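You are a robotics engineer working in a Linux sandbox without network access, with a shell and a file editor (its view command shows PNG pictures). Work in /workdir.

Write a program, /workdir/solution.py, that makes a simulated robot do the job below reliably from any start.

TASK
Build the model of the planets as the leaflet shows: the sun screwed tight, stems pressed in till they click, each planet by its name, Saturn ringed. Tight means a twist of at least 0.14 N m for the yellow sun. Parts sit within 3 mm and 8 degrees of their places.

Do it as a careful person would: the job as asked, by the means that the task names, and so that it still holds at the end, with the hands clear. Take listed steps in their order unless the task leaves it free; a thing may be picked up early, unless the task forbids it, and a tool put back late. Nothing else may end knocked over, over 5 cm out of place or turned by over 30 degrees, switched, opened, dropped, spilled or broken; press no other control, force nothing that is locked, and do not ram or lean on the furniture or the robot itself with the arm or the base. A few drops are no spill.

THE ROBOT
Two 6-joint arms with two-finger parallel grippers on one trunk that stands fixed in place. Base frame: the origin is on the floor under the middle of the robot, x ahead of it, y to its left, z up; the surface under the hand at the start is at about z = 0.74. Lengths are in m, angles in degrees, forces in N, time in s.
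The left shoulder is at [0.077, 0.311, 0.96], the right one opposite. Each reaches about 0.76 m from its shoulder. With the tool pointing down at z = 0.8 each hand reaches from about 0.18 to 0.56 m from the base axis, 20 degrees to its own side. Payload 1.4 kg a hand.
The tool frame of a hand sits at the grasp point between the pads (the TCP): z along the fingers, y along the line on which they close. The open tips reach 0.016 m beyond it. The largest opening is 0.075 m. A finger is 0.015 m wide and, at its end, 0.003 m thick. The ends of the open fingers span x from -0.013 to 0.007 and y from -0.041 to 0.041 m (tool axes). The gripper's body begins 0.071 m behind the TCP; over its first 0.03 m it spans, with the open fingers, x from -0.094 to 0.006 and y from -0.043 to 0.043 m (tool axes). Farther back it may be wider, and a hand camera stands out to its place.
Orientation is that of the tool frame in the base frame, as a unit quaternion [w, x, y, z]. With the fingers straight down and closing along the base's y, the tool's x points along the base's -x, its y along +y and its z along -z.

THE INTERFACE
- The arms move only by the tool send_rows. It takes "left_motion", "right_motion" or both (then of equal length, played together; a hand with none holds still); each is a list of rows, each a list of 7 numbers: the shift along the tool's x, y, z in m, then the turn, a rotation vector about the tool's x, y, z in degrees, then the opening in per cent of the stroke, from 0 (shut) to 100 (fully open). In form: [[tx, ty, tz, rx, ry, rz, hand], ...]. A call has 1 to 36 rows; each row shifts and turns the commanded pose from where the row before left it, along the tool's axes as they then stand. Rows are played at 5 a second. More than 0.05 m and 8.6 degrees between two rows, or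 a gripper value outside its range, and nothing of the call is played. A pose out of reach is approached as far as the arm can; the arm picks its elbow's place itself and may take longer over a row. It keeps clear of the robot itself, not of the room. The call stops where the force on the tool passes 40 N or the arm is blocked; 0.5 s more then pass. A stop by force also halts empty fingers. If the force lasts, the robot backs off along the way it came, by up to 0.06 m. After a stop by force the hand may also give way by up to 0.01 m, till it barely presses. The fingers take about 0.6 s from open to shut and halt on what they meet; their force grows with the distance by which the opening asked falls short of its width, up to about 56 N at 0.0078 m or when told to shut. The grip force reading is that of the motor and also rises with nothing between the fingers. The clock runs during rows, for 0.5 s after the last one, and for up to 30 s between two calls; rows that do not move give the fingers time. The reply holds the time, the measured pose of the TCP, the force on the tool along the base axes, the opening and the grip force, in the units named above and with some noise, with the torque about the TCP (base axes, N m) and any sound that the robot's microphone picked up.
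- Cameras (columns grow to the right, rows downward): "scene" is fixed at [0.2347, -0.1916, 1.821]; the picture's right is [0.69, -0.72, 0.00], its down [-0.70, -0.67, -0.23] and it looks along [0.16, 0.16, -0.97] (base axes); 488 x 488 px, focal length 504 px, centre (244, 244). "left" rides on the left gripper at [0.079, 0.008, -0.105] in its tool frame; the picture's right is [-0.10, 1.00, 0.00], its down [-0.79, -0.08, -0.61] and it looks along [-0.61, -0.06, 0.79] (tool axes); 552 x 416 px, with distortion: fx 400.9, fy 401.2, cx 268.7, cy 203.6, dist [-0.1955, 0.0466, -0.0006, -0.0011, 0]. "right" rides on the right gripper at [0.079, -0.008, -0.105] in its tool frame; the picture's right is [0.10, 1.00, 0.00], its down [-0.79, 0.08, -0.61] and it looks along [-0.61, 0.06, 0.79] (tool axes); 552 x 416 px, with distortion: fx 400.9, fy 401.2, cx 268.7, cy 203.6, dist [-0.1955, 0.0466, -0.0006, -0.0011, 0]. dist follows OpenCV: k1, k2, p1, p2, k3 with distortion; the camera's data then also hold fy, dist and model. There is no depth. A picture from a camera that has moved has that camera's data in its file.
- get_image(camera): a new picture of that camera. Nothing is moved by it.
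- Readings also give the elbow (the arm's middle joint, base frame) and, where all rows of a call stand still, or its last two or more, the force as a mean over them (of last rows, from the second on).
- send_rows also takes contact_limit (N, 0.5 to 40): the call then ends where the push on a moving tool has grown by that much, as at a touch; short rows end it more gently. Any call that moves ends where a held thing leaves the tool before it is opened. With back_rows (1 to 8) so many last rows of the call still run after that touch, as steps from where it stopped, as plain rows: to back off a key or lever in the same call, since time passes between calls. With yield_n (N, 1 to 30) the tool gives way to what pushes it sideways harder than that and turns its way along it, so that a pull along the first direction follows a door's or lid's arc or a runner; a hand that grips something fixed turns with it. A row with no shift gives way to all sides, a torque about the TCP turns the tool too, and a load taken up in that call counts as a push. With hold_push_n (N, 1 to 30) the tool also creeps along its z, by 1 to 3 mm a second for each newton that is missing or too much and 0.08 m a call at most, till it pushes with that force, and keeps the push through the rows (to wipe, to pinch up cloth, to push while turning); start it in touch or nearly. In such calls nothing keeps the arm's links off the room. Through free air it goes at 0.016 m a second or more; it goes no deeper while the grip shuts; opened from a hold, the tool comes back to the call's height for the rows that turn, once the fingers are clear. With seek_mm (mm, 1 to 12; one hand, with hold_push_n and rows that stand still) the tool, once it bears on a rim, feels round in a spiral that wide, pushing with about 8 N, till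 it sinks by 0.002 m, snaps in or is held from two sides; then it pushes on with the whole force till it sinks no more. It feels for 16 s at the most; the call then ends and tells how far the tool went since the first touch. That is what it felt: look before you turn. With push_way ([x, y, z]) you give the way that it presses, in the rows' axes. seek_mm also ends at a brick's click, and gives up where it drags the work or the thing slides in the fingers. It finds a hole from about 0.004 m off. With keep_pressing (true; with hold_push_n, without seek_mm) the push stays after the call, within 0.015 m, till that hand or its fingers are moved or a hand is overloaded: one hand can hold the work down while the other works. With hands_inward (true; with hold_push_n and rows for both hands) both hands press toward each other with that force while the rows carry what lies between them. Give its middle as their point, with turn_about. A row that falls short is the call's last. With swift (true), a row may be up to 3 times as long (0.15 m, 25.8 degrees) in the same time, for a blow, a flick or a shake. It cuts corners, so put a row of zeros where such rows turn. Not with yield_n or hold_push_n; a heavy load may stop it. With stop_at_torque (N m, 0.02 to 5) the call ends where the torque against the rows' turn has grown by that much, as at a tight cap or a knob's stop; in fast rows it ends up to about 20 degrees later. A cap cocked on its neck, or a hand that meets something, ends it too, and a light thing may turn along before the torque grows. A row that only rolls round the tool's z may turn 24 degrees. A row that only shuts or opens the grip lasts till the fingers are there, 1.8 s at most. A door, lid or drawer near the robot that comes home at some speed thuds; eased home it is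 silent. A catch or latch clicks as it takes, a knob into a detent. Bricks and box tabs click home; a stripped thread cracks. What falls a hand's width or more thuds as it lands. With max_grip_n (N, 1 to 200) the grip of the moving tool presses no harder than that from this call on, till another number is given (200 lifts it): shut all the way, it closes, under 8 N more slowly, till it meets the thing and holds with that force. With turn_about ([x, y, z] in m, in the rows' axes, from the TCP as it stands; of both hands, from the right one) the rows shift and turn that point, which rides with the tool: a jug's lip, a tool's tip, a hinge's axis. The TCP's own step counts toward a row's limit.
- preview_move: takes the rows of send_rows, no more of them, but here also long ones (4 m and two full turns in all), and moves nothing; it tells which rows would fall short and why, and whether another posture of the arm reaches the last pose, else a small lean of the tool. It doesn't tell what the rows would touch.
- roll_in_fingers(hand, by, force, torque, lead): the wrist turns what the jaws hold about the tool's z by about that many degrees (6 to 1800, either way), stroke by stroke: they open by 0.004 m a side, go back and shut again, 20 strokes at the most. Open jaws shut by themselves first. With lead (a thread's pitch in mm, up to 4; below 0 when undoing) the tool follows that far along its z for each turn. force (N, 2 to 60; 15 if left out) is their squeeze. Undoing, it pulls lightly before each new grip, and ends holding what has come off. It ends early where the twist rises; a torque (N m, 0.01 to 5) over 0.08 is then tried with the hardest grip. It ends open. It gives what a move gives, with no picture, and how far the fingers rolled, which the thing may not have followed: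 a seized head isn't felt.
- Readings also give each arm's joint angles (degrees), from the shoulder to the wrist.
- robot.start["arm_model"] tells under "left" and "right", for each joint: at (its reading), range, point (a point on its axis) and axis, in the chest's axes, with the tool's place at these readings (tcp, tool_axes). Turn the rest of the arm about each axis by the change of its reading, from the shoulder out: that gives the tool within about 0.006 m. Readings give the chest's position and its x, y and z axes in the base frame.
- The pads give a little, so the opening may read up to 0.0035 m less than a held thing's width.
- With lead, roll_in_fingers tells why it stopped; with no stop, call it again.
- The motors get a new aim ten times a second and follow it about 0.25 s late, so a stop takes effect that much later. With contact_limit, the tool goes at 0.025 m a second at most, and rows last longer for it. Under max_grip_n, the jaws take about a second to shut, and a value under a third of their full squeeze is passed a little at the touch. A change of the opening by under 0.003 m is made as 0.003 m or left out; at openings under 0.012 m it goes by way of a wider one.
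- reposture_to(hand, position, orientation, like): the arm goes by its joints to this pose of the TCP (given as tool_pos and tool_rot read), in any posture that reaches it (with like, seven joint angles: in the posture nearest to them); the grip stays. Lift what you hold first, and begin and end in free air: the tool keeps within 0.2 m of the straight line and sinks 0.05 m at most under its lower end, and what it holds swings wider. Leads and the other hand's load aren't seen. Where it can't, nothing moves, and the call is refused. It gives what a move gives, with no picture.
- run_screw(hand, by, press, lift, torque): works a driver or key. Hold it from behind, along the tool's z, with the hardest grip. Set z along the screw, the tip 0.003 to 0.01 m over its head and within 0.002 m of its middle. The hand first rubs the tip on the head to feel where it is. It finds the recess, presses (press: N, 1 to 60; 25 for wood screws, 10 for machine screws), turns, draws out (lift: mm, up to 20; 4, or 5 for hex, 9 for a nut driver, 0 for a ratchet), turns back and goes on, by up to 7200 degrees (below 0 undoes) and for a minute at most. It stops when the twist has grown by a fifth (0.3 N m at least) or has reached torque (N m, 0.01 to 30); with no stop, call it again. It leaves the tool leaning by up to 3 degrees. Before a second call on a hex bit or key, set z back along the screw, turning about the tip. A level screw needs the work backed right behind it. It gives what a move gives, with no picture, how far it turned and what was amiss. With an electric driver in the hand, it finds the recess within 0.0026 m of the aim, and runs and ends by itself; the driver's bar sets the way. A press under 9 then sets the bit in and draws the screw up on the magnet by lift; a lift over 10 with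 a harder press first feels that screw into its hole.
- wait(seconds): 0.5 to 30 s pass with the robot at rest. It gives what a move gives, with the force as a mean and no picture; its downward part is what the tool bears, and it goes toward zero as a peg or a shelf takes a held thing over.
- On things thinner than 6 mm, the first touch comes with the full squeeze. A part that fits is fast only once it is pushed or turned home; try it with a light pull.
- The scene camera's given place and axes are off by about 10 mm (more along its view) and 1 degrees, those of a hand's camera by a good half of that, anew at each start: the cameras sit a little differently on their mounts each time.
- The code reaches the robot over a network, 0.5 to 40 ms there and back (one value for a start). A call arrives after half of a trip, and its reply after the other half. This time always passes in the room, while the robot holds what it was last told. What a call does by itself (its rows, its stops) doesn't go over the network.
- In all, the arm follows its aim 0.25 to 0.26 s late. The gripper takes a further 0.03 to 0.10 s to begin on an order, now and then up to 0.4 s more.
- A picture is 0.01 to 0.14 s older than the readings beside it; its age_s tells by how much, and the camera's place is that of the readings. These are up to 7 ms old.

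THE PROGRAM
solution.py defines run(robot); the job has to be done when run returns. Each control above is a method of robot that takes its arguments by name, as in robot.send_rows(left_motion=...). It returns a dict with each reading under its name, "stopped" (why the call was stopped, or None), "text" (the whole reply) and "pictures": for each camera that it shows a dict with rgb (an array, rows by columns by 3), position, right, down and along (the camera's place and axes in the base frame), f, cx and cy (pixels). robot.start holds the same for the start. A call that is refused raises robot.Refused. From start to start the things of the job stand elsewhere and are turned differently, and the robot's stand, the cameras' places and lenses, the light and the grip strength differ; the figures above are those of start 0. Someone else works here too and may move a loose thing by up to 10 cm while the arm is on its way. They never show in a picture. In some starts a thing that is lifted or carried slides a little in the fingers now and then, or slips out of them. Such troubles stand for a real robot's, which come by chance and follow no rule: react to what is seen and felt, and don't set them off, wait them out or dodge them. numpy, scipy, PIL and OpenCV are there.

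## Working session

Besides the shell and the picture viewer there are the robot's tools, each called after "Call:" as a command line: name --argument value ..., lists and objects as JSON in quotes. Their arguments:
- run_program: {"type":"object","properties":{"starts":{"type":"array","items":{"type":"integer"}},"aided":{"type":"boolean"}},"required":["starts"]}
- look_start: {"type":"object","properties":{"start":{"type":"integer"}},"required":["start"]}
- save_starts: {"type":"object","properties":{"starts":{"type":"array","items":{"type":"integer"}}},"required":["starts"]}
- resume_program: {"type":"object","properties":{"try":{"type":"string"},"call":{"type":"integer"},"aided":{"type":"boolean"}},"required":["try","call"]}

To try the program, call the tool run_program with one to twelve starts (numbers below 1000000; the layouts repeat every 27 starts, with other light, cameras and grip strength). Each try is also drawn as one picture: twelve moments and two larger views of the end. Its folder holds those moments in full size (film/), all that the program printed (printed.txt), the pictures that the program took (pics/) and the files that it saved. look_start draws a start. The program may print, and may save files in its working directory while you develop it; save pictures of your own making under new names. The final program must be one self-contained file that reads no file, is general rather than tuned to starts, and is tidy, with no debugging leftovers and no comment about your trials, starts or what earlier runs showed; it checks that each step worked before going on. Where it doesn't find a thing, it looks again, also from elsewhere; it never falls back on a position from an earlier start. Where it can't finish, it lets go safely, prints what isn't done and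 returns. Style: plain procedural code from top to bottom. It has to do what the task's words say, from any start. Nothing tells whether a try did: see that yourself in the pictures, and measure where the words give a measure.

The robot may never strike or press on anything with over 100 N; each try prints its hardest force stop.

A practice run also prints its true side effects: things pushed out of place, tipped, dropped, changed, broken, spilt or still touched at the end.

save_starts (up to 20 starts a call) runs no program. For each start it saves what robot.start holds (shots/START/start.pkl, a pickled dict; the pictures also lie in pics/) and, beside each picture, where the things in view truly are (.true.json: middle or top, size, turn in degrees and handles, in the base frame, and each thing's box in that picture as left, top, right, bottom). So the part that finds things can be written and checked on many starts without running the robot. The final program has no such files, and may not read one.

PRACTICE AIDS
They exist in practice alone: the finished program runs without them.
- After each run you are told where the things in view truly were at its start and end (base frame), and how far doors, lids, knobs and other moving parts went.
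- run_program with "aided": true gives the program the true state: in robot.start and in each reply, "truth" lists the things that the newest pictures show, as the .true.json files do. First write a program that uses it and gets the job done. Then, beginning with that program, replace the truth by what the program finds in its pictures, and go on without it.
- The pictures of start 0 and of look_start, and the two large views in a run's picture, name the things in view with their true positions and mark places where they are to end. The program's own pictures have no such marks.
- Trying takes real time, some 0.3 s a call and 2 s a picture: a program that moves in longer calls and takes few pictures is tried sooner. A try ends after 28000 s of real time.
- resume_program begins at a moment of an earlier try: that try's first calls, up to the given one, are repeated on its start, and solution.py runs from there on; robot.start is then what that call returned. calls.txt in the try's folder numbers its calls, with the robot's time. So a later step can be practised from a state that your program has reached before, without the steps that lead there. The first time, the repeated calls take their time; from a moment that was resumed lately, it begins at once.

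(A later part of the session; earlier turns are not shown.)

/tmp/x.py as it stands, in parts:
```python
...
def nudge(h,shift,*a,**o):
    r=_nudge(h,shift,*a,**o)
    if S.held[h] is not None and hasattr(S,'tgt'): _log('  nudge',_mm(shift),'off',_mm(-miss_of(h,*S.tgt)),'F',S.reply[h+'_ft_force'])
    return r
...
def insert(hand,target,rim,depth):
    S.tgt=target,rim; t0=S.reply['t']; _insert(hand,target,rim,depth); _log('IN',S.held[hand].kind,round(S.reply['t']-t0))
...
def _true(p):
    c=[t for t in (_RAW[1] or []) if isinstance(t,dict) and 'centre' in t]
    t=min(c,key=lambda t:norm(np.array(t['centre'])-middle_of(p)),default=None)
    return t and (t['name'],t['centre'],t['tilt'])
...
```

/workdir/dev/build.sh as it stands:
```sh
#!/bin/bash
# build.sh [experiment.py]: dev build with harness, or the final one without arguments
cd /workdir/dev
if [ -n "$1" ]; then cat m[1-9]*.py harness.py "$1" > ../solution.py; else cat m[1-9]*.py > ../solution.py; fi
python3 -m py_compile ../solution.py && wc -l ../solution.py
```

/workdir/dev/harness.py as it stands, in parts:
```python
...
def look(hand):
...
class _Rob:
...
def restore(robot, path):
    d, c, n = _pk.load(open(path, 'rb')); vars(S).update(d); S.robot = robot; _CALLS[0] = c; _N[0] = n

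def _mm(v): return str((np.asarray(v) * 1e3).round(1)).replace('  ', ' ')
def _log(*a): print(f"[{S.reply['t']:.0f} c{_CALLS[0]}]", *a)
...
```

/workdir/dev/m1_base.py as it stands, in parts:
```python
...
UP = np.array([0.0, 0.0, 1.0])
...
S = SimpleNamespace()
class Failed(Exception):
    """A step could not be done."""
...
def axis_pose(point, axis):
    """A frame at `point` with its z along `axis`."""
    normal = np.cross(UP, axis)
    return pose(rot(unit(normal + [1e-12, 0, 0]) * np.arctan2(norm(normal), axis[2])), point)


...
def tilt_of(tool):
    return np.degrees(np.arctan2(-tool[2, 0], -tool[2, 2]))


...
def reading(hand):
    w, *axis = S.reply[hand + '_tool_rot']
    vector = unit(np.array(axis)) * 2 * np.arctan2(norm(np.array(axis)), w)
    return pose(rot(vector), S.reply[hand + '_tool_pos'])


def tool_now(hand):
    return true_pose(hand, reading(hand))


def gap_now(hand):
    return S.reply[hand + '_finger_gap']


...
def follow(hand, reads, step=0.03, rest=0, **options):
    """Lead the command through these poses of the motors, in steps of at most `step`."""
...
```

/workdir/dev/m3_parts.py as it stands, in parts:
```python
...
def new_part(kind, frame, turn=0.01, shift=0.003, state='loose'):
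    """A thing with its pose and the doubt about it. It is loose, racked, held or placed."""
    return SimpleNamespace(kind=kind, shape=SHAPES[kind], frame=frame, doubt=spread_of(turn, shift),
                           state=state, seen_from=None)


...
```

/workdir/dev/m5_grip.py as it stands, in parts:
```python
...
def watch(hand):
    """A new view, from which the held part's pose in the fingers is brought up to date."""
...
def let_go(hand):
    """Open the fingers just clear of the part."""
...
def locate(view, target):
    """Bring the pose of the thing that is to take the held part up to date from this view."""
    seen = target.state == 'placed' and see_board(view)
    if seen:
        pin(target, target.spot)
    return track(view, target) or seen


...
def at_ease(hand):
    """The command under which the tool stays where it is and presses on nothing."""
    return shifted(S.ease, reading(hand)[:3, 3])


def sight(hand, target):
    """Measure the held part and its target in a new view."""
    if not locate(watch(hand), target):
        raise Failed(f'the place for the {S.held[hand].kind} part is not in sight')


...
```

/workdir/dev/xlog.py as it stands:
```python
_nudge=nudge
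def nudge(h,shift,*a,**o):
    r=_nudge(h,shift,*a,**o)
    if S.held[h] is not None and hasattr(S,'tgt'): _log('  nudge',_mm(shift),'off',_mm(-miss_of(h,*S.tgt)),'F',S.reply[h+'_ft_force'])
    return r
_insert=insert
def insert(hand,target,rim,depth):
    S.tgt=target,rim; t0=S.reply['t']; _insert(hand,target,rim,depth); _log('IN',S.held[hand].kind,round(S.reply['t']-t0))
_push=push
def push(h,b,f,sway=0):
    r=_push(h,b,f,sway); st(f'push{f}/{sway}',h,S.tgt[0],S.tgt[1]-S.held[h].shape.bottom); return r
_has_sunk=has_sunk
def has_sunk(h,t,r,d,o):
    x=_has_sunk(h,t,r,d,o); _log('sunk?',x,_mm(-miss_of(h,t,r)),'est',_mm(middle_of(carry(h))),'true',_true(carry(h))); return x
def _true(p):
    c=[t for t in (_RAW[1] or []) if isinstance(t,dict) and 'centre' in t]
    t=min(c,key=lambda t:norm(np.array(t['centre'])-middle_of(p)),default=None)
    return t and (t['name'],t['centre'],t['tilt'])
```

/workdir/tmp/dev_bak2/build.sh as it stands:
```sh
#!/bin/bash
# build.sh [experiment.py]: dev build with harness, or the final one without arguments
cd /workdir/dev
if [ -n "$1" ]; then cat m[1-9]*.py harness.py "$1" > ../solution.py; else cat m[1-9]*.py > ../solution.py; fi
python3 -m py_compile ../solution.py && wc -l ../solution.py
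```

Call:
resume_program --try "026_start3" --call 1139 --aided true

```text
start 3: the program crashed; ended at 1454 s after 115 calls; force stops 0; side effects: none; picture: runs/031_start3/film.png
truly, at the start (base frame, m): planet board middle [0.515, 0.083, 0.77], turned -84.0 degrees; grey planet middle [0.513, -0.276, 0.754], turned -89.0 degrees; cream planet middle [0.447, -0.197, 0.757], turned -89.0 degrees; blue planet middle [0.581, -0.274, 0.757], turned -89.0 degrees; red planet middle [0.512, -0.196, 0.755], turned -89.0 degrees; orange planet middle [0.652, -0.193, 0.766], turned -89.0 degrees; planet ring middle [0.632, 0.41, 0.755], turned -90.0 degrees; beige planet middle [0.653, -0.273, 0.762], turned -89.0 degrees; teal planet middle [0.448, -0.277, 0.76], turned -89.0 degrees; purple planet middle [0.58, -0.194, 0.759], turned -89.0 degrees; short silver stem middle [0.391, 0.317, 0.749], turned 156.0 degrees; long gold stem middle [0.435, 0.4, 0.786], turned -90.0 degrees; short silver stem middle [0.48, 0.33, 0.771], turned -90.0 degrees; long gold stem middle [0.48, 0.4, 0.786], turned -90.0 degrees; short silver stem middle [0.525, 0.33, 0.771], turned -90.0 degrees; long gold stem middle [0.525, 0.4, 0.786], turned -90.0 degrees
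truly, at the end (base frame, m): planet board middle [0.399, 0.041, 0.77], turned -47.0 degrees; grey planet middle [0.513, -0.276, 0.754], turned -89.0 degrees; cream planet middle [0.447, -0.197, 0.757], turned -89.0 degrees; blue planet middle [0.581, -0.274, 0.757], turned -89.0 degrees; red planet middle [0.512, -0.196, 0.755], turned -89.0 degrees; orange planet middle [0.652, -0.193, 0.766], turned -89.0 degrees; planet ring middle [0.629, 0.409, 0.755], turned -90.0 degrees; beige planet middle [0.653, -0.273, 0.762], turned -89.0 degrees; teal planet middle [0.448, -0.277, 0.76], turned -89.0 degrees; purple planet middle [0.58, -0.194, 0.759], turned -89.0 degrees; short silver stem middle [0.556, 0.443, 0.751], turned 91.0 degrees; long gold stem middle [0.395, 0.112, 0.79], turned -132.0 degrees; short silver stem middle [0.317, 0.071, 0.775], turned -140.0 degrees; long gold stem middle [0.432, 0.072, 0.79], turned -135.0 degrees; short silver stem middle [0.352, 0.033, 0.775], turned -136.0 degrees; long gold stem middle [0.48, 0.02, 0.79], turned -135.0 degrees
dge [ 0.5 0.7 -2. ] off [-0. -0.7 4.3] F [0.2, 0.1, 1.1]
[1346 c1179]   nudge [ 0.  0.4 -2. ] off [-0.5 -0.7 0.9] F [-0.4, 0.6, 0.8]
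[1346 c1180]   nudge [ 0.3 0.4 -2. ] off [-0.2 -0.6 -0.4] F [-1.6, -0.1, 1.1]
[1346 c1181] v272 short/held q0.69/0.74 s0.50 d[-0.1 0.  0. ] lean1.4 intool[ 9. -0.1 24.8] gap0.0106
[1346 c1181] v272 rack hole/loose ok q0.79 s1.00 at[491.1 390.6 760.2] d[ 0.1 -0. -0.7] lean0.3 intool[16.8 -0.1 30. ]
[1348 c1182] push4/0 off [-0.9 -0.4 -5.8] lean1.4 F [0.2, 0.7, 1.9] T [0.09, -0.09, 0.03] lead [ 0.4  1.4  0.8  1.3 -1.8 -0.2]  []
[1348 c1183] v273 short/held q0.57/0.60 s0.50 d[-0. -0. 0.] lean1.4 intool[ 9. -0.2 24.9] gap0.0106
[1348 c1183] v273 rack hole/loose ok q0.67 s0.62 at[491. 390.8 759.4] d[0.6 0.2 0.6] lean0.3 intool[12.7 -0.6 28.3]
[1348 c1183] sunk? True [-0.8 -0.6 -5. ] est [490.6 390.7 779.4] true ('short silver stem', [0.479, 0.399, 0.776], 2)
[1348 c1183] IN short 9
[1349 c1184] l {'max_grip_n': 200} stop: None F [0.2, 0.6, -0.1] gap 0.0256 tool [474.1 373.2 776.2] tilt51.6 cmd-read [-3.7 -2.2 -7.4] []
checkpoint stood call 1185 t 1350.7
[1356 c1187] travel l [485.3 389.6 837.8] head12 tilt20 room53
[1356 c1188] v274 short/racked ok q0.54 s0.47 at[486.1 385.9 762.6] d[ 4.4 -3.8 -5. ] lean2.1 intool[23.2 -1.8 69.5]
[1358 c1191] v275 short/racked FAIL q0.38 s0.30 at[486.1 385.9 762.6] d[0. 0. 0.] lean2.1 intool[11.4 -0.7 47.8]
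[1364 c1198] l {'max_grip_n': 200} stop: None F [1.9, 0.3, -1.6] gap 0.0 tool [481. 385.1 789.9] tilt20.1 cmd-read [ 2.5 -1.2 4.9] []
[1366 c1200] l {'max_grip_n': 200} stop: None F [2.1, 0.1, -1.1] gap 0.026 tool [480.3 384.8 790. ] tilt19.8 cmd-read [ 3.2 -0.9 4.8] []
Traceback (most recent call last):
  File "solution.py", line 2040, in run
    set_stem('Uranus','short'); checkpoint('in')
    ~~~~~~~~^^^^^^^^^^^^^^^^^^
  File "solution.py", line 1861, in set_stem
    hand = fetch(kind, target, 0)
  File "solution.py", line 1827, in fetch
    part = next_part(kind)
  File "solution.py", line 1821, in next_part
    return parts[0] if parts else search(kind, S.last_seen[kind])
                                  ~~~~~~^^^^^^^^^^^^^^^^^^^^^^^^^
  File "solution.py", line 1259, in search
    raise Failed(f'the {kind} part was not found')
<run_path>.Failed: the short part was not found
```

```bash
cd /workdir/runs/031_start3; cut -c1-190 printed.txt | head -90; cat ../../dev/vm.py ../../dev/crop.py
```

```text
[1293 c1140] travel l [490.3 392.1 790.6] head-33 tilt0 room28
[1300 c1143] travel l [490.6 390.7 790.6] head57 tilt0 room28
[1305 c1145] travel l [490.2 391.4 790.6] head12 tilt0 room24
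[1305 c1146] hole [490.9 391.4 759.4]
[1309 c1147] travel l [317. 320.6 780.8] head-25 tilt0 room49
[1313 c1149] travel l [316.9 320.1 780.8] head5 tilt0 room50
[1317 c1151] travel l [317.1 319.6 780.8] head35 tilt0 room49
[1317 c1152] v262 short/loose ok q0.88 s1.00 at[320.2 304.8 747.7] d[-1.1 0.1 -0.4] lean91.1 intool[-11.3 -13.2 32.2]
[1317 c1152] v263 short/loose ok q0.87 s1.00 at[319.9 305.1 747.5] d[0.3 0.4 0.2] lean91.0 intool[ -3.3 -17.7 33.5]
[1317 c1152] v264 short/loose ok q0.81 s1.00 at[320. 304.9 747.8] d[ 0. -0.2 -0.3] lean91.0 intool[ 5.5 -14.2 34.3]
[1317 c1152] v262 short/loose ok q0.65 s1.00 at[318.9 332.8 744.8] d[-3. -1.1 2.2] lean91.4 intool[ 1.7 11.6 35.1]
[1317 c1152] v263 short/loose ok q0.61 s1.00 at[317.9 333. 746.2] d[ 1.  0.3 -1.4] lean90.9 intool[-3.5 10.2 34.8]
[1317 c1152] v264 short/loose ok q0.53 s1.00 at[317.8 333.1 746.5] d[ 0.  0.1 -0.3] lean90.4 intool[-8.7 10.2 35.7]
[1317 c1152] worths [np.float64(2.5589248178175086), np.float64(1.7890571421980361)]
[1322 c1153] travel l [318.1 327.4 810.3] head95 tilt-34 room42
[1322 c1154] v265 short/loose ok q0.88 s1.00 at[319.2 306. 749. ] d[-0.2 0.7 -1.6] lean90.4 intool[-14.2 -3.4 65. ]
[1324 c1156] v266 short/loose ok q0.87 s1.00 at[319.8 305.4 748.9] d[ 0.5 -0.6 0.5] lean90.1 intool[ 1.3 -0.4 38.4]
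[1330 c1163] l {'max_grip_n': 200} stop: None F [-1.2, -0.7, 0.2] gap 0.0106 tool [317.5 327.6 762.7] tilt-34.2 cmd-read [-0.9 1.9 2.6] []
[1332 c1166] v267 short/held q0.54/0.60 s0.50 d[-1.3 -0.  0.3] lean90.7 intool[ 9.4 -0.2 24.3] gap0.0106
checkpoint picked call 1166 t 1331.9
[1339 c1168] travel l [484.2 378.9 826.3] head62 tilt54 room41
checkpoint over call 1168 t 1338.7
[1339 c1169] v268 short/held q0.80/0.83 s0.50 d[-0.1 0.1 0.2] lean2.0 intool[ 9.3 -0.2 24.5] gap0.0106
[1339 c1169] v268 rack hole/loose ok q1.00 s1.00 at[491. 391. 760.4] d[-0.6 -0.3 -0.8] lean0.2 intool[43.7 -3.2 49.5]
[1340 c1171] v269 short/held q0.77/0.80 s0.50 d[-0.1 0.  0.1] lean1.9 intool[ 9.2 -0.1 24.6] gap0.0106
[1340 c1171] v269 rack hole/loose ok q1.00 s1.00 at[490.5 390.8 760.6] d[ 0.1 0.4 -0.4] lean0.2 intool[36.9 -0.8 42.5]
[1342 c1173] v270 short/held q0.77/0.74 s0.50 d[-0. -0.1 0.1] lean1.6 intool[ 9.2 -0.2 24.7] gap0.0106
[1342 c1173] v270 rack hole/loose ok q0.92 s1.00 at[491.4 391.1 760. ] d[ 0. -0.6 0.9] lean0.2 intool[27.2 -0.8 38.3]
[1342 c1174]   nudge [ 0.6 0.2 -2. ] off [-0.9 -0.3 10.2] F [-0.3, -0.1, 0.5]
[1343 c1175]   nudge [ 0.5 0.2 -2. ] off [-0.7 1.3 7.7] F [-6.3, -0.9, 2.5]
[1344 c1176]   nudge [ 0.4 -0.8 -2. ] off [-0.9 -1.4 5.2] F [-0.5, 1.5, 0.8]
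[1344 c1177] v271 short/held q0.71/0.54 s0.50 d[-0.1 0.  0.1] lean1.5 intool[ 9.1 -0.2 24.8] gap0.0106
[1344 c1177] v271 rack hole/loose ok q0.92 s1.00 at[491.4 391.1 759.9] d[ 0.1 -0.  0.1] lean0.3 intool[20.8 -0.3 34.8]
[1345 c1178]   nudge [ 0.5 0.7 -2. ] off [-0. -0.7 4.3] F [0.2, 0.1, 1.1]
[1346 c1179]   nudge [ 0.  0.4 -2. ] off [-0.5 -0.7 0.9] F [-0.4, 0.6, 0.8]
[1346 c1180]   nudge [ 0.3 0.4 -2. ] off [-0.2 -0.6 -0.4] F [-1.6, -0.1, 1.1]
[1346 c1181] v272 short/held q0.69/0.74 s0.50 d[-0.1 0.  0. ] lean1.4 intool[ 9. -0.1 24.8] gap0.0106
[1346 c1181] v272 rack hole/loose ok q0.79 s1.00 at[491.1 390.6 760.2] d[ 0.1 -0. -0.7] lean0.3 intool[16.8 -0.1 30. ]
[1348 c1182] push4/0 off [-0.9 -0.4 -5.8] lean1.4 F [0.2, 0.7, 1.9] T [0.09, -0.09, 0.03] lead [ 0.4  1.4  0.8  1.3 -1.8 -0.2]  []
[1348 c1183] v273 short/held q0.57/0.60 s0.50 d[-0. -0. 0.] lean1.4 intool[ 9. -0.2 24.9] gap0.0106
[1348 c1183] v273 rack hole/loose ok q0.67 s0.62 at[491. 390.8 759.4] d[0.6 0.2 0.6] lean0.3 intool[12.7 -0.6 28.3]
[1348 c1183] sunk? True [-0.8 -0.6 -5. ] est [490.6 390.7 779.4] true ('short silver stem', [0.479, 0.399, 0.776], 2)
[1348 c1183] IN short 9
[1349 c1184] l {'max_grip_n': 200} stop: None F [0.2, 0.6, -0.1] gap 0.0256 tool [474.1 373.2 776.2] tilt51.6 cmd-read [-3.7 -2.2 -7.4] []
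checkpoint stood call 1185 t 1350.7
[1356 c1187] travel l [485.3 389.6 837.8] head12 tilt20 room53
[1356 c1188] v274 short/racked ok q0.54 s0.47 at[486.1 385.9 762.6] d[ 4.4 -3.8 -5. ] lean2.1 intool[23.2 -1.8 69.5]
[1358 c1191] v275 short/racked FAIL q0.38 s0.30 at[486.1 385.9 762.6] d[0. 0. 0.] lean2.1 intool[11.4 -0.7 47.8]
[1364 c1198] l {'max_grip_n': 200} stop: None F [1.9, 0.3, -1.6] gap 0.0 tool [481. 385.1 789.9] tilt20.1 cmd-read [ 2.5 -1.2 4.9] []
[1366 c1200] l {'max_grip_n': 200} stop: None F [2.1, 0.1, -1.1] gap 0.026 tool [480.3 384.8 790. ] tilt19.8 cmd-read [ 3.2 -0.9 4.8] []
Traceback (most recent call last):
  File "solution.py", line 2040, in run
    set_stem('Uranus','short'); checkpoint('in')
    ~~~~~~~~^^^^^^^^^^^^^^^^^^
  File "solution.py", line 1861, in set_stem
    hand = fetch(kind, target, 0)
  File "solution.py", line 1827, in fetch
    part = next_part(kind)
  File "solution.py", line 1821, in next_part
    return parts[0] if parts else search(kind, S.last_seen[kind])
                                  ~~~~~~^^^^^^^^^^^^^^^^^^^^^^^^^
  File "solution.py", line 1259, in search
    raise Failed(f'the {kind} part was not found')
<run_path>.Failed: the short part was not found
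import sys,cv2,pickle,numpy as np
# usage: vm.py out cols scale run n1 n2 ...   (montage of pickled views, turned upright)
out,cols,sc,run=sys.argv[1],int(sys.argv[2]),float(sys.argv[3]),sys.argv[4]
ims=[]
for n in sys.argv[5:]:
    if ':' in n: run,n=n.split(':')
    d=pickle.load(open(f'/workdir/runs/{run}/v{int(n):03d}.pkl','rb'))
    im=d['rgb8'][::-1,::-1,::-1].copy()
    im=cv2.resize(im,(int(552*sc),int(416*sc)),interpolation=cv2.INTER_CUBIC if sc>1 else cv2.INTER_AREA)
    cv2.putText(im,f"{n} {d['hand'][0]} {d['who'][:40]}",(3,14),0,0.45,(0,0,255),1)
    ims.append(im)
while len(ims)%cols: ims.append(np.zeros_like(ims[0]))
cv2.imwrite(out,np.vstack([np.hstack(ims[i:i+cols]) for i in range(0,len(ims),cols)]))
import sys,cv2,pickle,numpy as np
# usage: crop.py out cols size zoom run:n:x:y ...  (x,y in the upright picture)
out,cols,size,z=sys.argv[1],int(sys.argv[2]),int(sys.argv[3]),float(sys.argv[4])
ims=[]
for a in sys.argv[5:]:
    run,n,x,y=a.split(':')
    im=pickle.load(open(f'/workdir/runs/{run}/v{int(n):03d}.pkl','rb'))['rgb8'][::-1,::-1,::-1].copy()
    im=cv2.getRectSubPix(im,(size,size),(float(x),float(y)))
    ims.append(cv2.resize(im,None,fx=z,fy=z,interpolation=cv2.INTER_CUBIC))
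while len(ims)%cols: ims.append(np.zeros_like(ims[0]))
cv2.imwrite(out,np.vstack([np.hstack(ims[i:i+cols]) for i in range(0,len(ims),cols)]))
```

```bash
cd /workdir; python3 dev/vm.py tmp/a.png 4 0.8 031_start3 262 264 265 267 268 269 270 271 272 273 274 275
```

```text
(no output)
```

View /workdir/tmp/a.png

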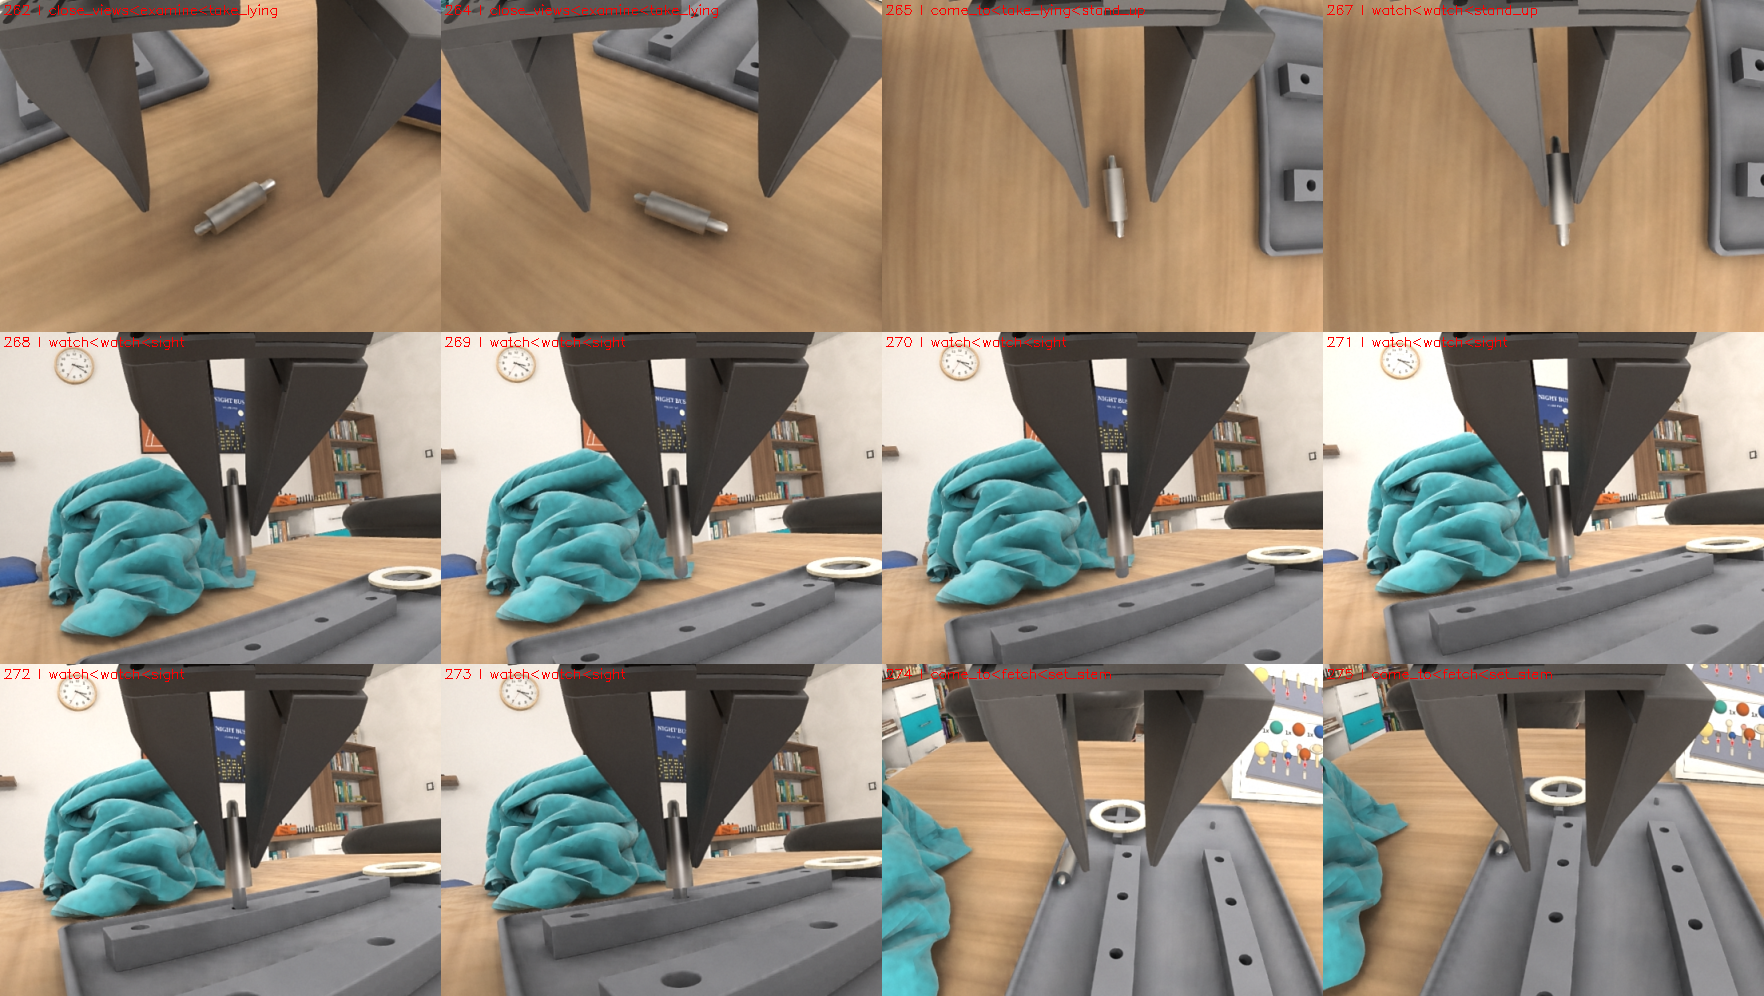

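```bash
cd /workdir/dev; cat > x15.py <<'EOF'
def run(robot):
    restore(_Rob(robot),'/workdir/runs/031_start3/ck_over.pkl')
    hand='left'; hole=new_part('rack hole',axis_pose(np.array([.4909,.3914,.7594]),UP),0.01,0.001)
    insert(hand, hole, 0, 0.003)
    stem=S.held[hand]
    def rep(tag):
        v=look(hand); _log(tag,v.n,_true(stem),_mm(tool_now(hand)[:3,3]),round(tilt_of(tool_now(hand)),1),_mm(S.command[hand][:3,3]-reading(hand)[:3,3]),S.reply[hand+'_ft_force'],gap_now(hand),[l for l in S.reply['text'].split('\n') if not l.startswith(('left','right','chest','t:'))])
    rep('in')
    follow(hand,[at_ease(hand)],0.005,rest=1); rep('eased')
    let_go(hand); rep('open')
    for k in range(5):
        nudge(hand,0.008*UP); rep('up')
EOF
cat xlib.py xlog.py x15.py > /tmp/x.py; ./build.sh /tmp/x.py
```

```text
2046 ../solution.py
```

Call:
resume_program --try "031_start3" --call 1168 --aided true

```text
start 3: the program crashed; ended at 1356 s after 16 calls; force stops 0; side effects: sm stem0 is still touched; picture: runs/032_start3/film.png
truly, at the start (base frame, m): planet board middle [0.515, 0.083, 0.77], turned -84.0 degrees; grey planet middle [0.513, -0.276, 0.754], turned -89.0 degrees; cream planet middle [0.447, -0.197, 0.757], turned -89.0 degrees; blue planet middle [0.581, -0.274, 0.757], turned -89.0 degrees; red planet middle [0.512, -0.196, 0.755], turned -89.0 degrees; orange planet middle [0.652, -0.193, 0.766], turned -89.0 degrees; planet ring middle [0.632, 0.41, 0.755], turned -90.0 degrees; beige planet middle [0.653, -0.273, 0.762], turned -89.0 degrees; teal planet middle [0.448, -0.277, 0.76], turned -89.0 degrees; purple planet middle [0.58, -0.194, 0.759], turned -89.0 degrees; short silver stem middle [0.391, 0.317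, 0.749], turned 156.0 degrees; long gold stem middle [0.435, 0.4, 0.786], turned -90.0 degrees; short silver stem middle [0.48, 0.33, 0.771], turned -90.0 degrees; long gold stem middle [0.48, 0.4, 0.786], turned -90.0 degrees; short silver stem middle [0.525, 0.33, 0.771], turned -90.0 degrees; long gold stem middle [0.525, 0.4, 0.786], turned -90.0 degrees
truly, at the end (base frame, m): planet board middle [0.399, 0.041, 0.77], turned -47.0 degrees; grey planet middle [0.513, -0.276, 0.754], turned -89.0 degrees; cream planet middle [0.447, -0.197, 0.757], turned -89.0 degrees; blue planet middle [0.581, -0.274, 0.757], turned -89.0 degrees; red planet middle [0.512, -0.196, 0.755], turned -89.0 degrees; orange planet middle [0.652, -0.193, 0.766], turned -89.0 degrees; planet ring middle [0.63, 0.409, 0.755], turned -89.0 degrees; beige planet middle [0.653, -0.273, 0.762], turned -89.0 degrees; teal planet middle [0.448, -0.277, 0.76], turned -89.0 degrees; purple planet middle [0.58, -0.194, 0.759], turned -89.0 degrees; short silver stem middle [0.478, 0.397, 0.771], turned -128.0 degrees; long gold stem middle [0.395, 0.112, 0.79], turned -132.0 degrees; short silver stem middle [0.317, 0.071, 0.775], turned -140.0 degrees; long gold stem middle [0.432, 0.072, 0.79], turned -135.0 degrees; short silver stem middle [0.352, 0.033, 0.775], turned -136.0 degrees; long gold stem middle [0.48, 0.02, 0.79], turned -135.0 degrees
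2. ] off [-1.8 -0.4 6.7] F [-1.1, 1.3, 0.2]
[1344 c1176]   nudge [ 1.1 0.2 -2. ] off [-1.7 -0.2 4.3] F [-3.4, -0.1, 2.1]
[1344 c1177] v271 short/held q0.66/0.60 s0.50 d[-0.1 0.  0.1] lean2.1 intool[ 9.2 -0.2 24.7] gap0.0106
[1344 c1177] v271 rack hole/loose ok q0.88 s1.00 at[491.6 391.3 759.6] d[ 0.3 -0.  0.2] lean0.1 intool[20.8 -1.7 33.8]
[1345 c1178]   nudge [ 1. 0. -2.] off [-1.2 -0.1 3.3] F [-2.2, 0.4, 0.5]
[1346 c1179]   nudge [ 0.7 0.1 -2. ] off [-0.7 -0. -0.1] F [-2.5, 0.6, 1.4]
[1347 c1180] push4/0 off [-0.7 -0.9 -2.3] lean2.2 F [0.5, 0.6, 2.6] T [0.12, -0.06, 0.02] lead [ 0.4  1.9  0.8  0.7 -1.5 -0.2]  []
[1347 c1181] v272 short/held q0.74/0.74 s0.50 d[-0.1 -0.  0.1] lean2.1 intool[ 9.1 -0.2 24.8] gap0.0106
[1347 c1181] v272 rack hole/loose ok q0.80 s0.83 at[491.4 391. 759.5] d[ 0.3 0.1 -0.2] lean0.3 intool[15.2 -0.4 29.7]
[1347 c1181] sunk? False [-0.5 -0.5 -2.2] est [491.4 391.2 782.3] true ('short silver stem', [0.48, 0.4, 0.779], 2)
[1356 c1183] push5/3 off [-2.3 -3.3 -9.9] lean3.2 F [0.5, 1.0, 2.2] T [0.02, -0.12, -0.01] lead [ 0.4  1.3  1.   1.2 -1.1 -0.5]  []
[1356 c1184] v273 short/held q0.49/0.49 s0.50 d[-0. -0. 0.] lean3.2 intool[ 9.1 -0.2 24.8] gap0.0106
[1356 c1184] v273 rack hole/loose FAIL q0.00 s0.00 at[491.4 391. 759.5] d[0. 0. 0.] lean0.3 intool[ 7.1 -0.6 27.6]
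Traceback (most recent call last):
  File "solution.py", line 2038, in run
    insert(hand, hole, 0, 0.003)
    ~~~~~~^^^^^^^^^^^^^^^^^^^^^^
  File "solution.py", line 2024, in insert
    S.tgt=target,rim; t0=S.reply['t']; _insert(hand,target,rim,depth); _log('IN',S.held[hand].kind,round(S.reply['t']-t0))
                                       ~~~~~~~^^^^^^^^^^^^^^^^^^^^^^^
  File "solution.py", line 1553, in insert
    if has_sunk(hand, target, rim, depth, offset):
       ~~~~~~~~^^^^^^^^^^^^^^^^^^^^^^^^^^^^^^^^^^
  File "solution.py", line 2030, in has_sunk
    x=_has_sunk(h,t,r,d,o); _log('sunk?',x,_mm(-miss_of(h,t,r)),'est',_mm(middle_of(carry(h))),'true',_true(carry(h))); return x
  File "solution.py", line 1536, in has_sunk
    sight(hand, target)
    ~~~~~^^^^^^^^^^^^^^
  File "solution.py", line 1496, in sight
    raise Failed(f'the place for the {S.held[hand].kind} part is not in sight')
<run_path>.Failed: the place for the short part is not in sight
```

```bash
cd /workdir/dev; python3 - <<'EOF'
s=open('m5_grip.py').read()
s=s.replace('''    if not locate(watch(hand), target):
        raise Failed(f'the place for the {S.held[hand].kind} part is not in sight')
''','''    return locate(watch(hand), target)
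''').replace('''"""Measure the held part and its target in a new view."""''','''"""Measure the held part and its target in a new view; False if it doesn't show the target."""''')
s=s.replace('''        sight(hand, target)
        tool = tool_over''','''        if not sight(hand, target):
            raise Failed(f'the place for the {S.held[hand].kind} part is not in sight')
        tool = tool_over''')
open('m5_grip.py','w').write(s)
EOF
cat xlib.py xlog.py x15.py > /tmp/x.py; ./build.sh /tmp/x.py
```

```text
2046 ../solution.py
```

Call:
resume_program --try "031_start3" --call 1168 --aided true

```text
start 3: the program ran to its end; ended at 1354 s after 28 calls; force stops 0; side effects: none; picture: runs/033_start3/film.png
truly, at the start (base frame, m): planet board middle [0.515, 0.083, 0.77], turned -84.0 degrees; grey planet middle [0.513, -0.276, 0.754], turned -89.0 degrees; cream planet middle [0.447, -0.197, 0.757], turned -89.0 degrees; blue planet middle [0.581, -0.274, 0.757], turned -89.0 degrees; red planet middle [0.512, -0.196, 0.755], turned -89.0 degrees; orange planet middle [0.652, -0.193, 0.766], turned -89.0 degrees; planet ring middle [0.632, 0.41, 0.755], turned -90.0 degrees; beige planet middle [0.653, -0.273, 0.762], turned -89.0 degrees; teal planet middle [0.448, -0.277, 0.76], turned -89.0 degrees; purple planet middle [0.58, -0.194, 0.759], turned -89.0 degrees; short silver stem middle [0.391, 0.317, 0.749], turned 156.0 degrees; long gold stem middle [0.435, 0.4, 0.786], turned -90.0 degrees; short silver stem middle [0.48, 0.33, 0.771], turned -90.0 degrees; long gold stem middle [0.48, 0.4, 0.786], turned -90.0 degrees; short silver stem middle [0.525, 0.33, 0.771], turned -90.0 degrees; long gold stem middle [0.525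, 0.4, 0.786], turned -90.0 degrees
truly, at the end (base frame, m): planet board middle [0.399, 0.041, 0.77], turned -47.0 degrees; grey planet middle [0.513, -0.276, 0.754], turned -89.0 degrees; cream planet middle [0.447, -0.197, 0.757], turned -89.0 degrees; blue planet middle [0.581, -0.274, 0.757], turned -89.0 degrees; red planet middle [0.512, -0.196, 0.755], turned -89.0 degrees; orange planet middle [0.652, -0.193, 0.766], turned -89.0 degrees; planet ring middle [0.631, 0.41, 0.755], turned -90.0 degrees; beige planet middle [0.653, -0.273, 0.762], turned -89.0 degrees; teal planet middle [0.448, -0.277, 0.76], turned -89.0 degrees; purple planet middle [0.58, -0.194, 0.759], turned -89.0 degrees; short silver stem middle [0.477, 0.398, 0.773], turned -150.0 degrees; long gold stem middle [0.395, 0.112, 0.79], turned -132.0 degrees; short silver stem middle [0.317, 0.071, 0.775], turned -140.0 degrees; long gold stem middle [0.432, 0.072, 0.79], turned -135.0 degrees; short silver stem middle [0.352, 0.033, 0.775], turned -136.0 degrees; long gold stem middle [0.48, 0.02, 0.79], turned -135.0 degrees
. 0.] lean1.7 intool[ 9.2 -0.2 24.7] gap0.0106
[1342 c1173] v270 rack hole/loose ok q0.92 s1.00 at[491.6 391.2 760. ] d[ 0.4 -0.8 0.2] lean0.2 intool[26.2 -1.9 37.3]
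[1342 c1174]   nudge [ 1. -0.2 -2. ] off [-1.3 0.8 8.4] F [3.2, -1.3, -0.6]
[1343 c1175]   nudge [ 0.8 -0.5 -2. ] off [-1.2 -0.3 5.8] F [-5.4, 0.5, 3.0]
[1344 c1176]   nudge [ 0.7 0.2 -2. ] off [-1.4 0.1 4.5] F [-1.5, -0.5, -0.1]
[1344 c1177] v271 short/held q0.69/0.63 s0.50 d[-0.1 0.  0.1] lean1.9 intool[ 9.1 -0.2 24.8] gap0.0106
[1344 c1177] v271 rack hole/loose ok q0.92 s1.00 at[491.6 391.2 760.1] d[-0.1 0.1 -0.1] lean0.2 intool[20.7 -1.5 33.3]
[1345 c1178]   nudge [ 0.8 -0.1 -2. ] off [-0.9 0.  2.1] F [-1.2, 0.1, 1.6]
[1346 c1179]   nudge [ 0.5 -0. -2. ] off [-0.5 0. -1.2] F [-1.8, 0.3, 1.7]
[1347 c1180] push4/0 off [-1. -1.1 -6.3] lean2.3 F [0.7, 1.8, 1.7] T [0.12, 0.01, 0.03] lead [ 0.4  1.4  1.   0.8 -1.5 -0.3]  []
[1347 c1181] v272 short/held q0.57/0.57 s0.50 d[-0.1 -0.  0. ] lean2.2 intool[ 9.1 -0.2 24.8] gap0.0106
[1347 c1181] v272 rack hole/loose FAIL q0.00 s0.12 at[491.6 391.2 760.1] d[0. 0. 0.] lean0.2 intool[11.5 -0.5 27.9]
[1347 c1181] sunk? True [-1. -1.1 -6.2] est [491.1 390.9 778.8] true ('short silver stem', [0.479, 0.4, 0.775], 2)
[1347 c1181] IN short 8
[1347 c1182] in 273 ('short silver stem', [0.479, 0.4, 0.775], 2) [483.9 377.6 785.9] 53.5 [-13.1 -6.1 -16.7] [0.7, 1.8, 1.7] 0.0106 []
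[1349 c1184] eased 274 ('short silver stem', [0.479, 0.399, 0.774], 2) [484.4 377.8 784.5] 53.9 [-0.5 -2.1 -4.3] [-1.4, 0.8, -0.1] 0.0106 []
[1350 c1185] l {'max_grip_n': 200} stop: None F [0.3, 0.3, 0.0] gap 0.0256 tool [484.9 377.8 784.8] tilt54.1 cmd-read [-1. -2.1 -4.5] []
[1350 c1186] open 275 ('short silver stem', [0.477, 0.398, 0.773], 21) [484.9 377.8 784.8] 54.1 [-1. -2.1 -4.5] [0.3, 0.3, 0.0] 0.0256 []
[1351 c1188] up 276 ('short silver stem', [0.477, 0.398, 0.773], 21) [482.9 377.9 788.4] 53.9 [ 0.9 -2.2 -0.2] [0.5, 0.6, -1.2] 0.0256 []
[1351 c1190] up 277 ('short silver stem', [0.477, 0.398, 0.773], 21) [482.9 377.6 796.4] 53.8 [ 0.8 -2. -0.2] [-1.0, 0.5, -1.3] 0.0256 []
[1352 c1192] up 278 ('short silver stem', [0.477, 0.398, 0.773], 21) [482.9 376.4 805.5] 53.9 [ 0.6 -0.9 -1.3] [2.2, -0.2, -1.9] 0.0256 []
[1353 c1194] up 279 ('short silver stem', [0.477, 0.398, 0.773], 21) [483.4 375.8 813.9] 54.0 [-0. -0.4 -1.7] [4.1, 0.3, -2.4] 0.0256 []
[1354 c1196] up 280 ('short silver stem', [0.477, 0.398, 0.773], 21) [482.5 376.7 822.3] 53.9 [ 0.8 -1.3 -2.1] [4.5, -1.2, -3.8] 0.0256 []
```

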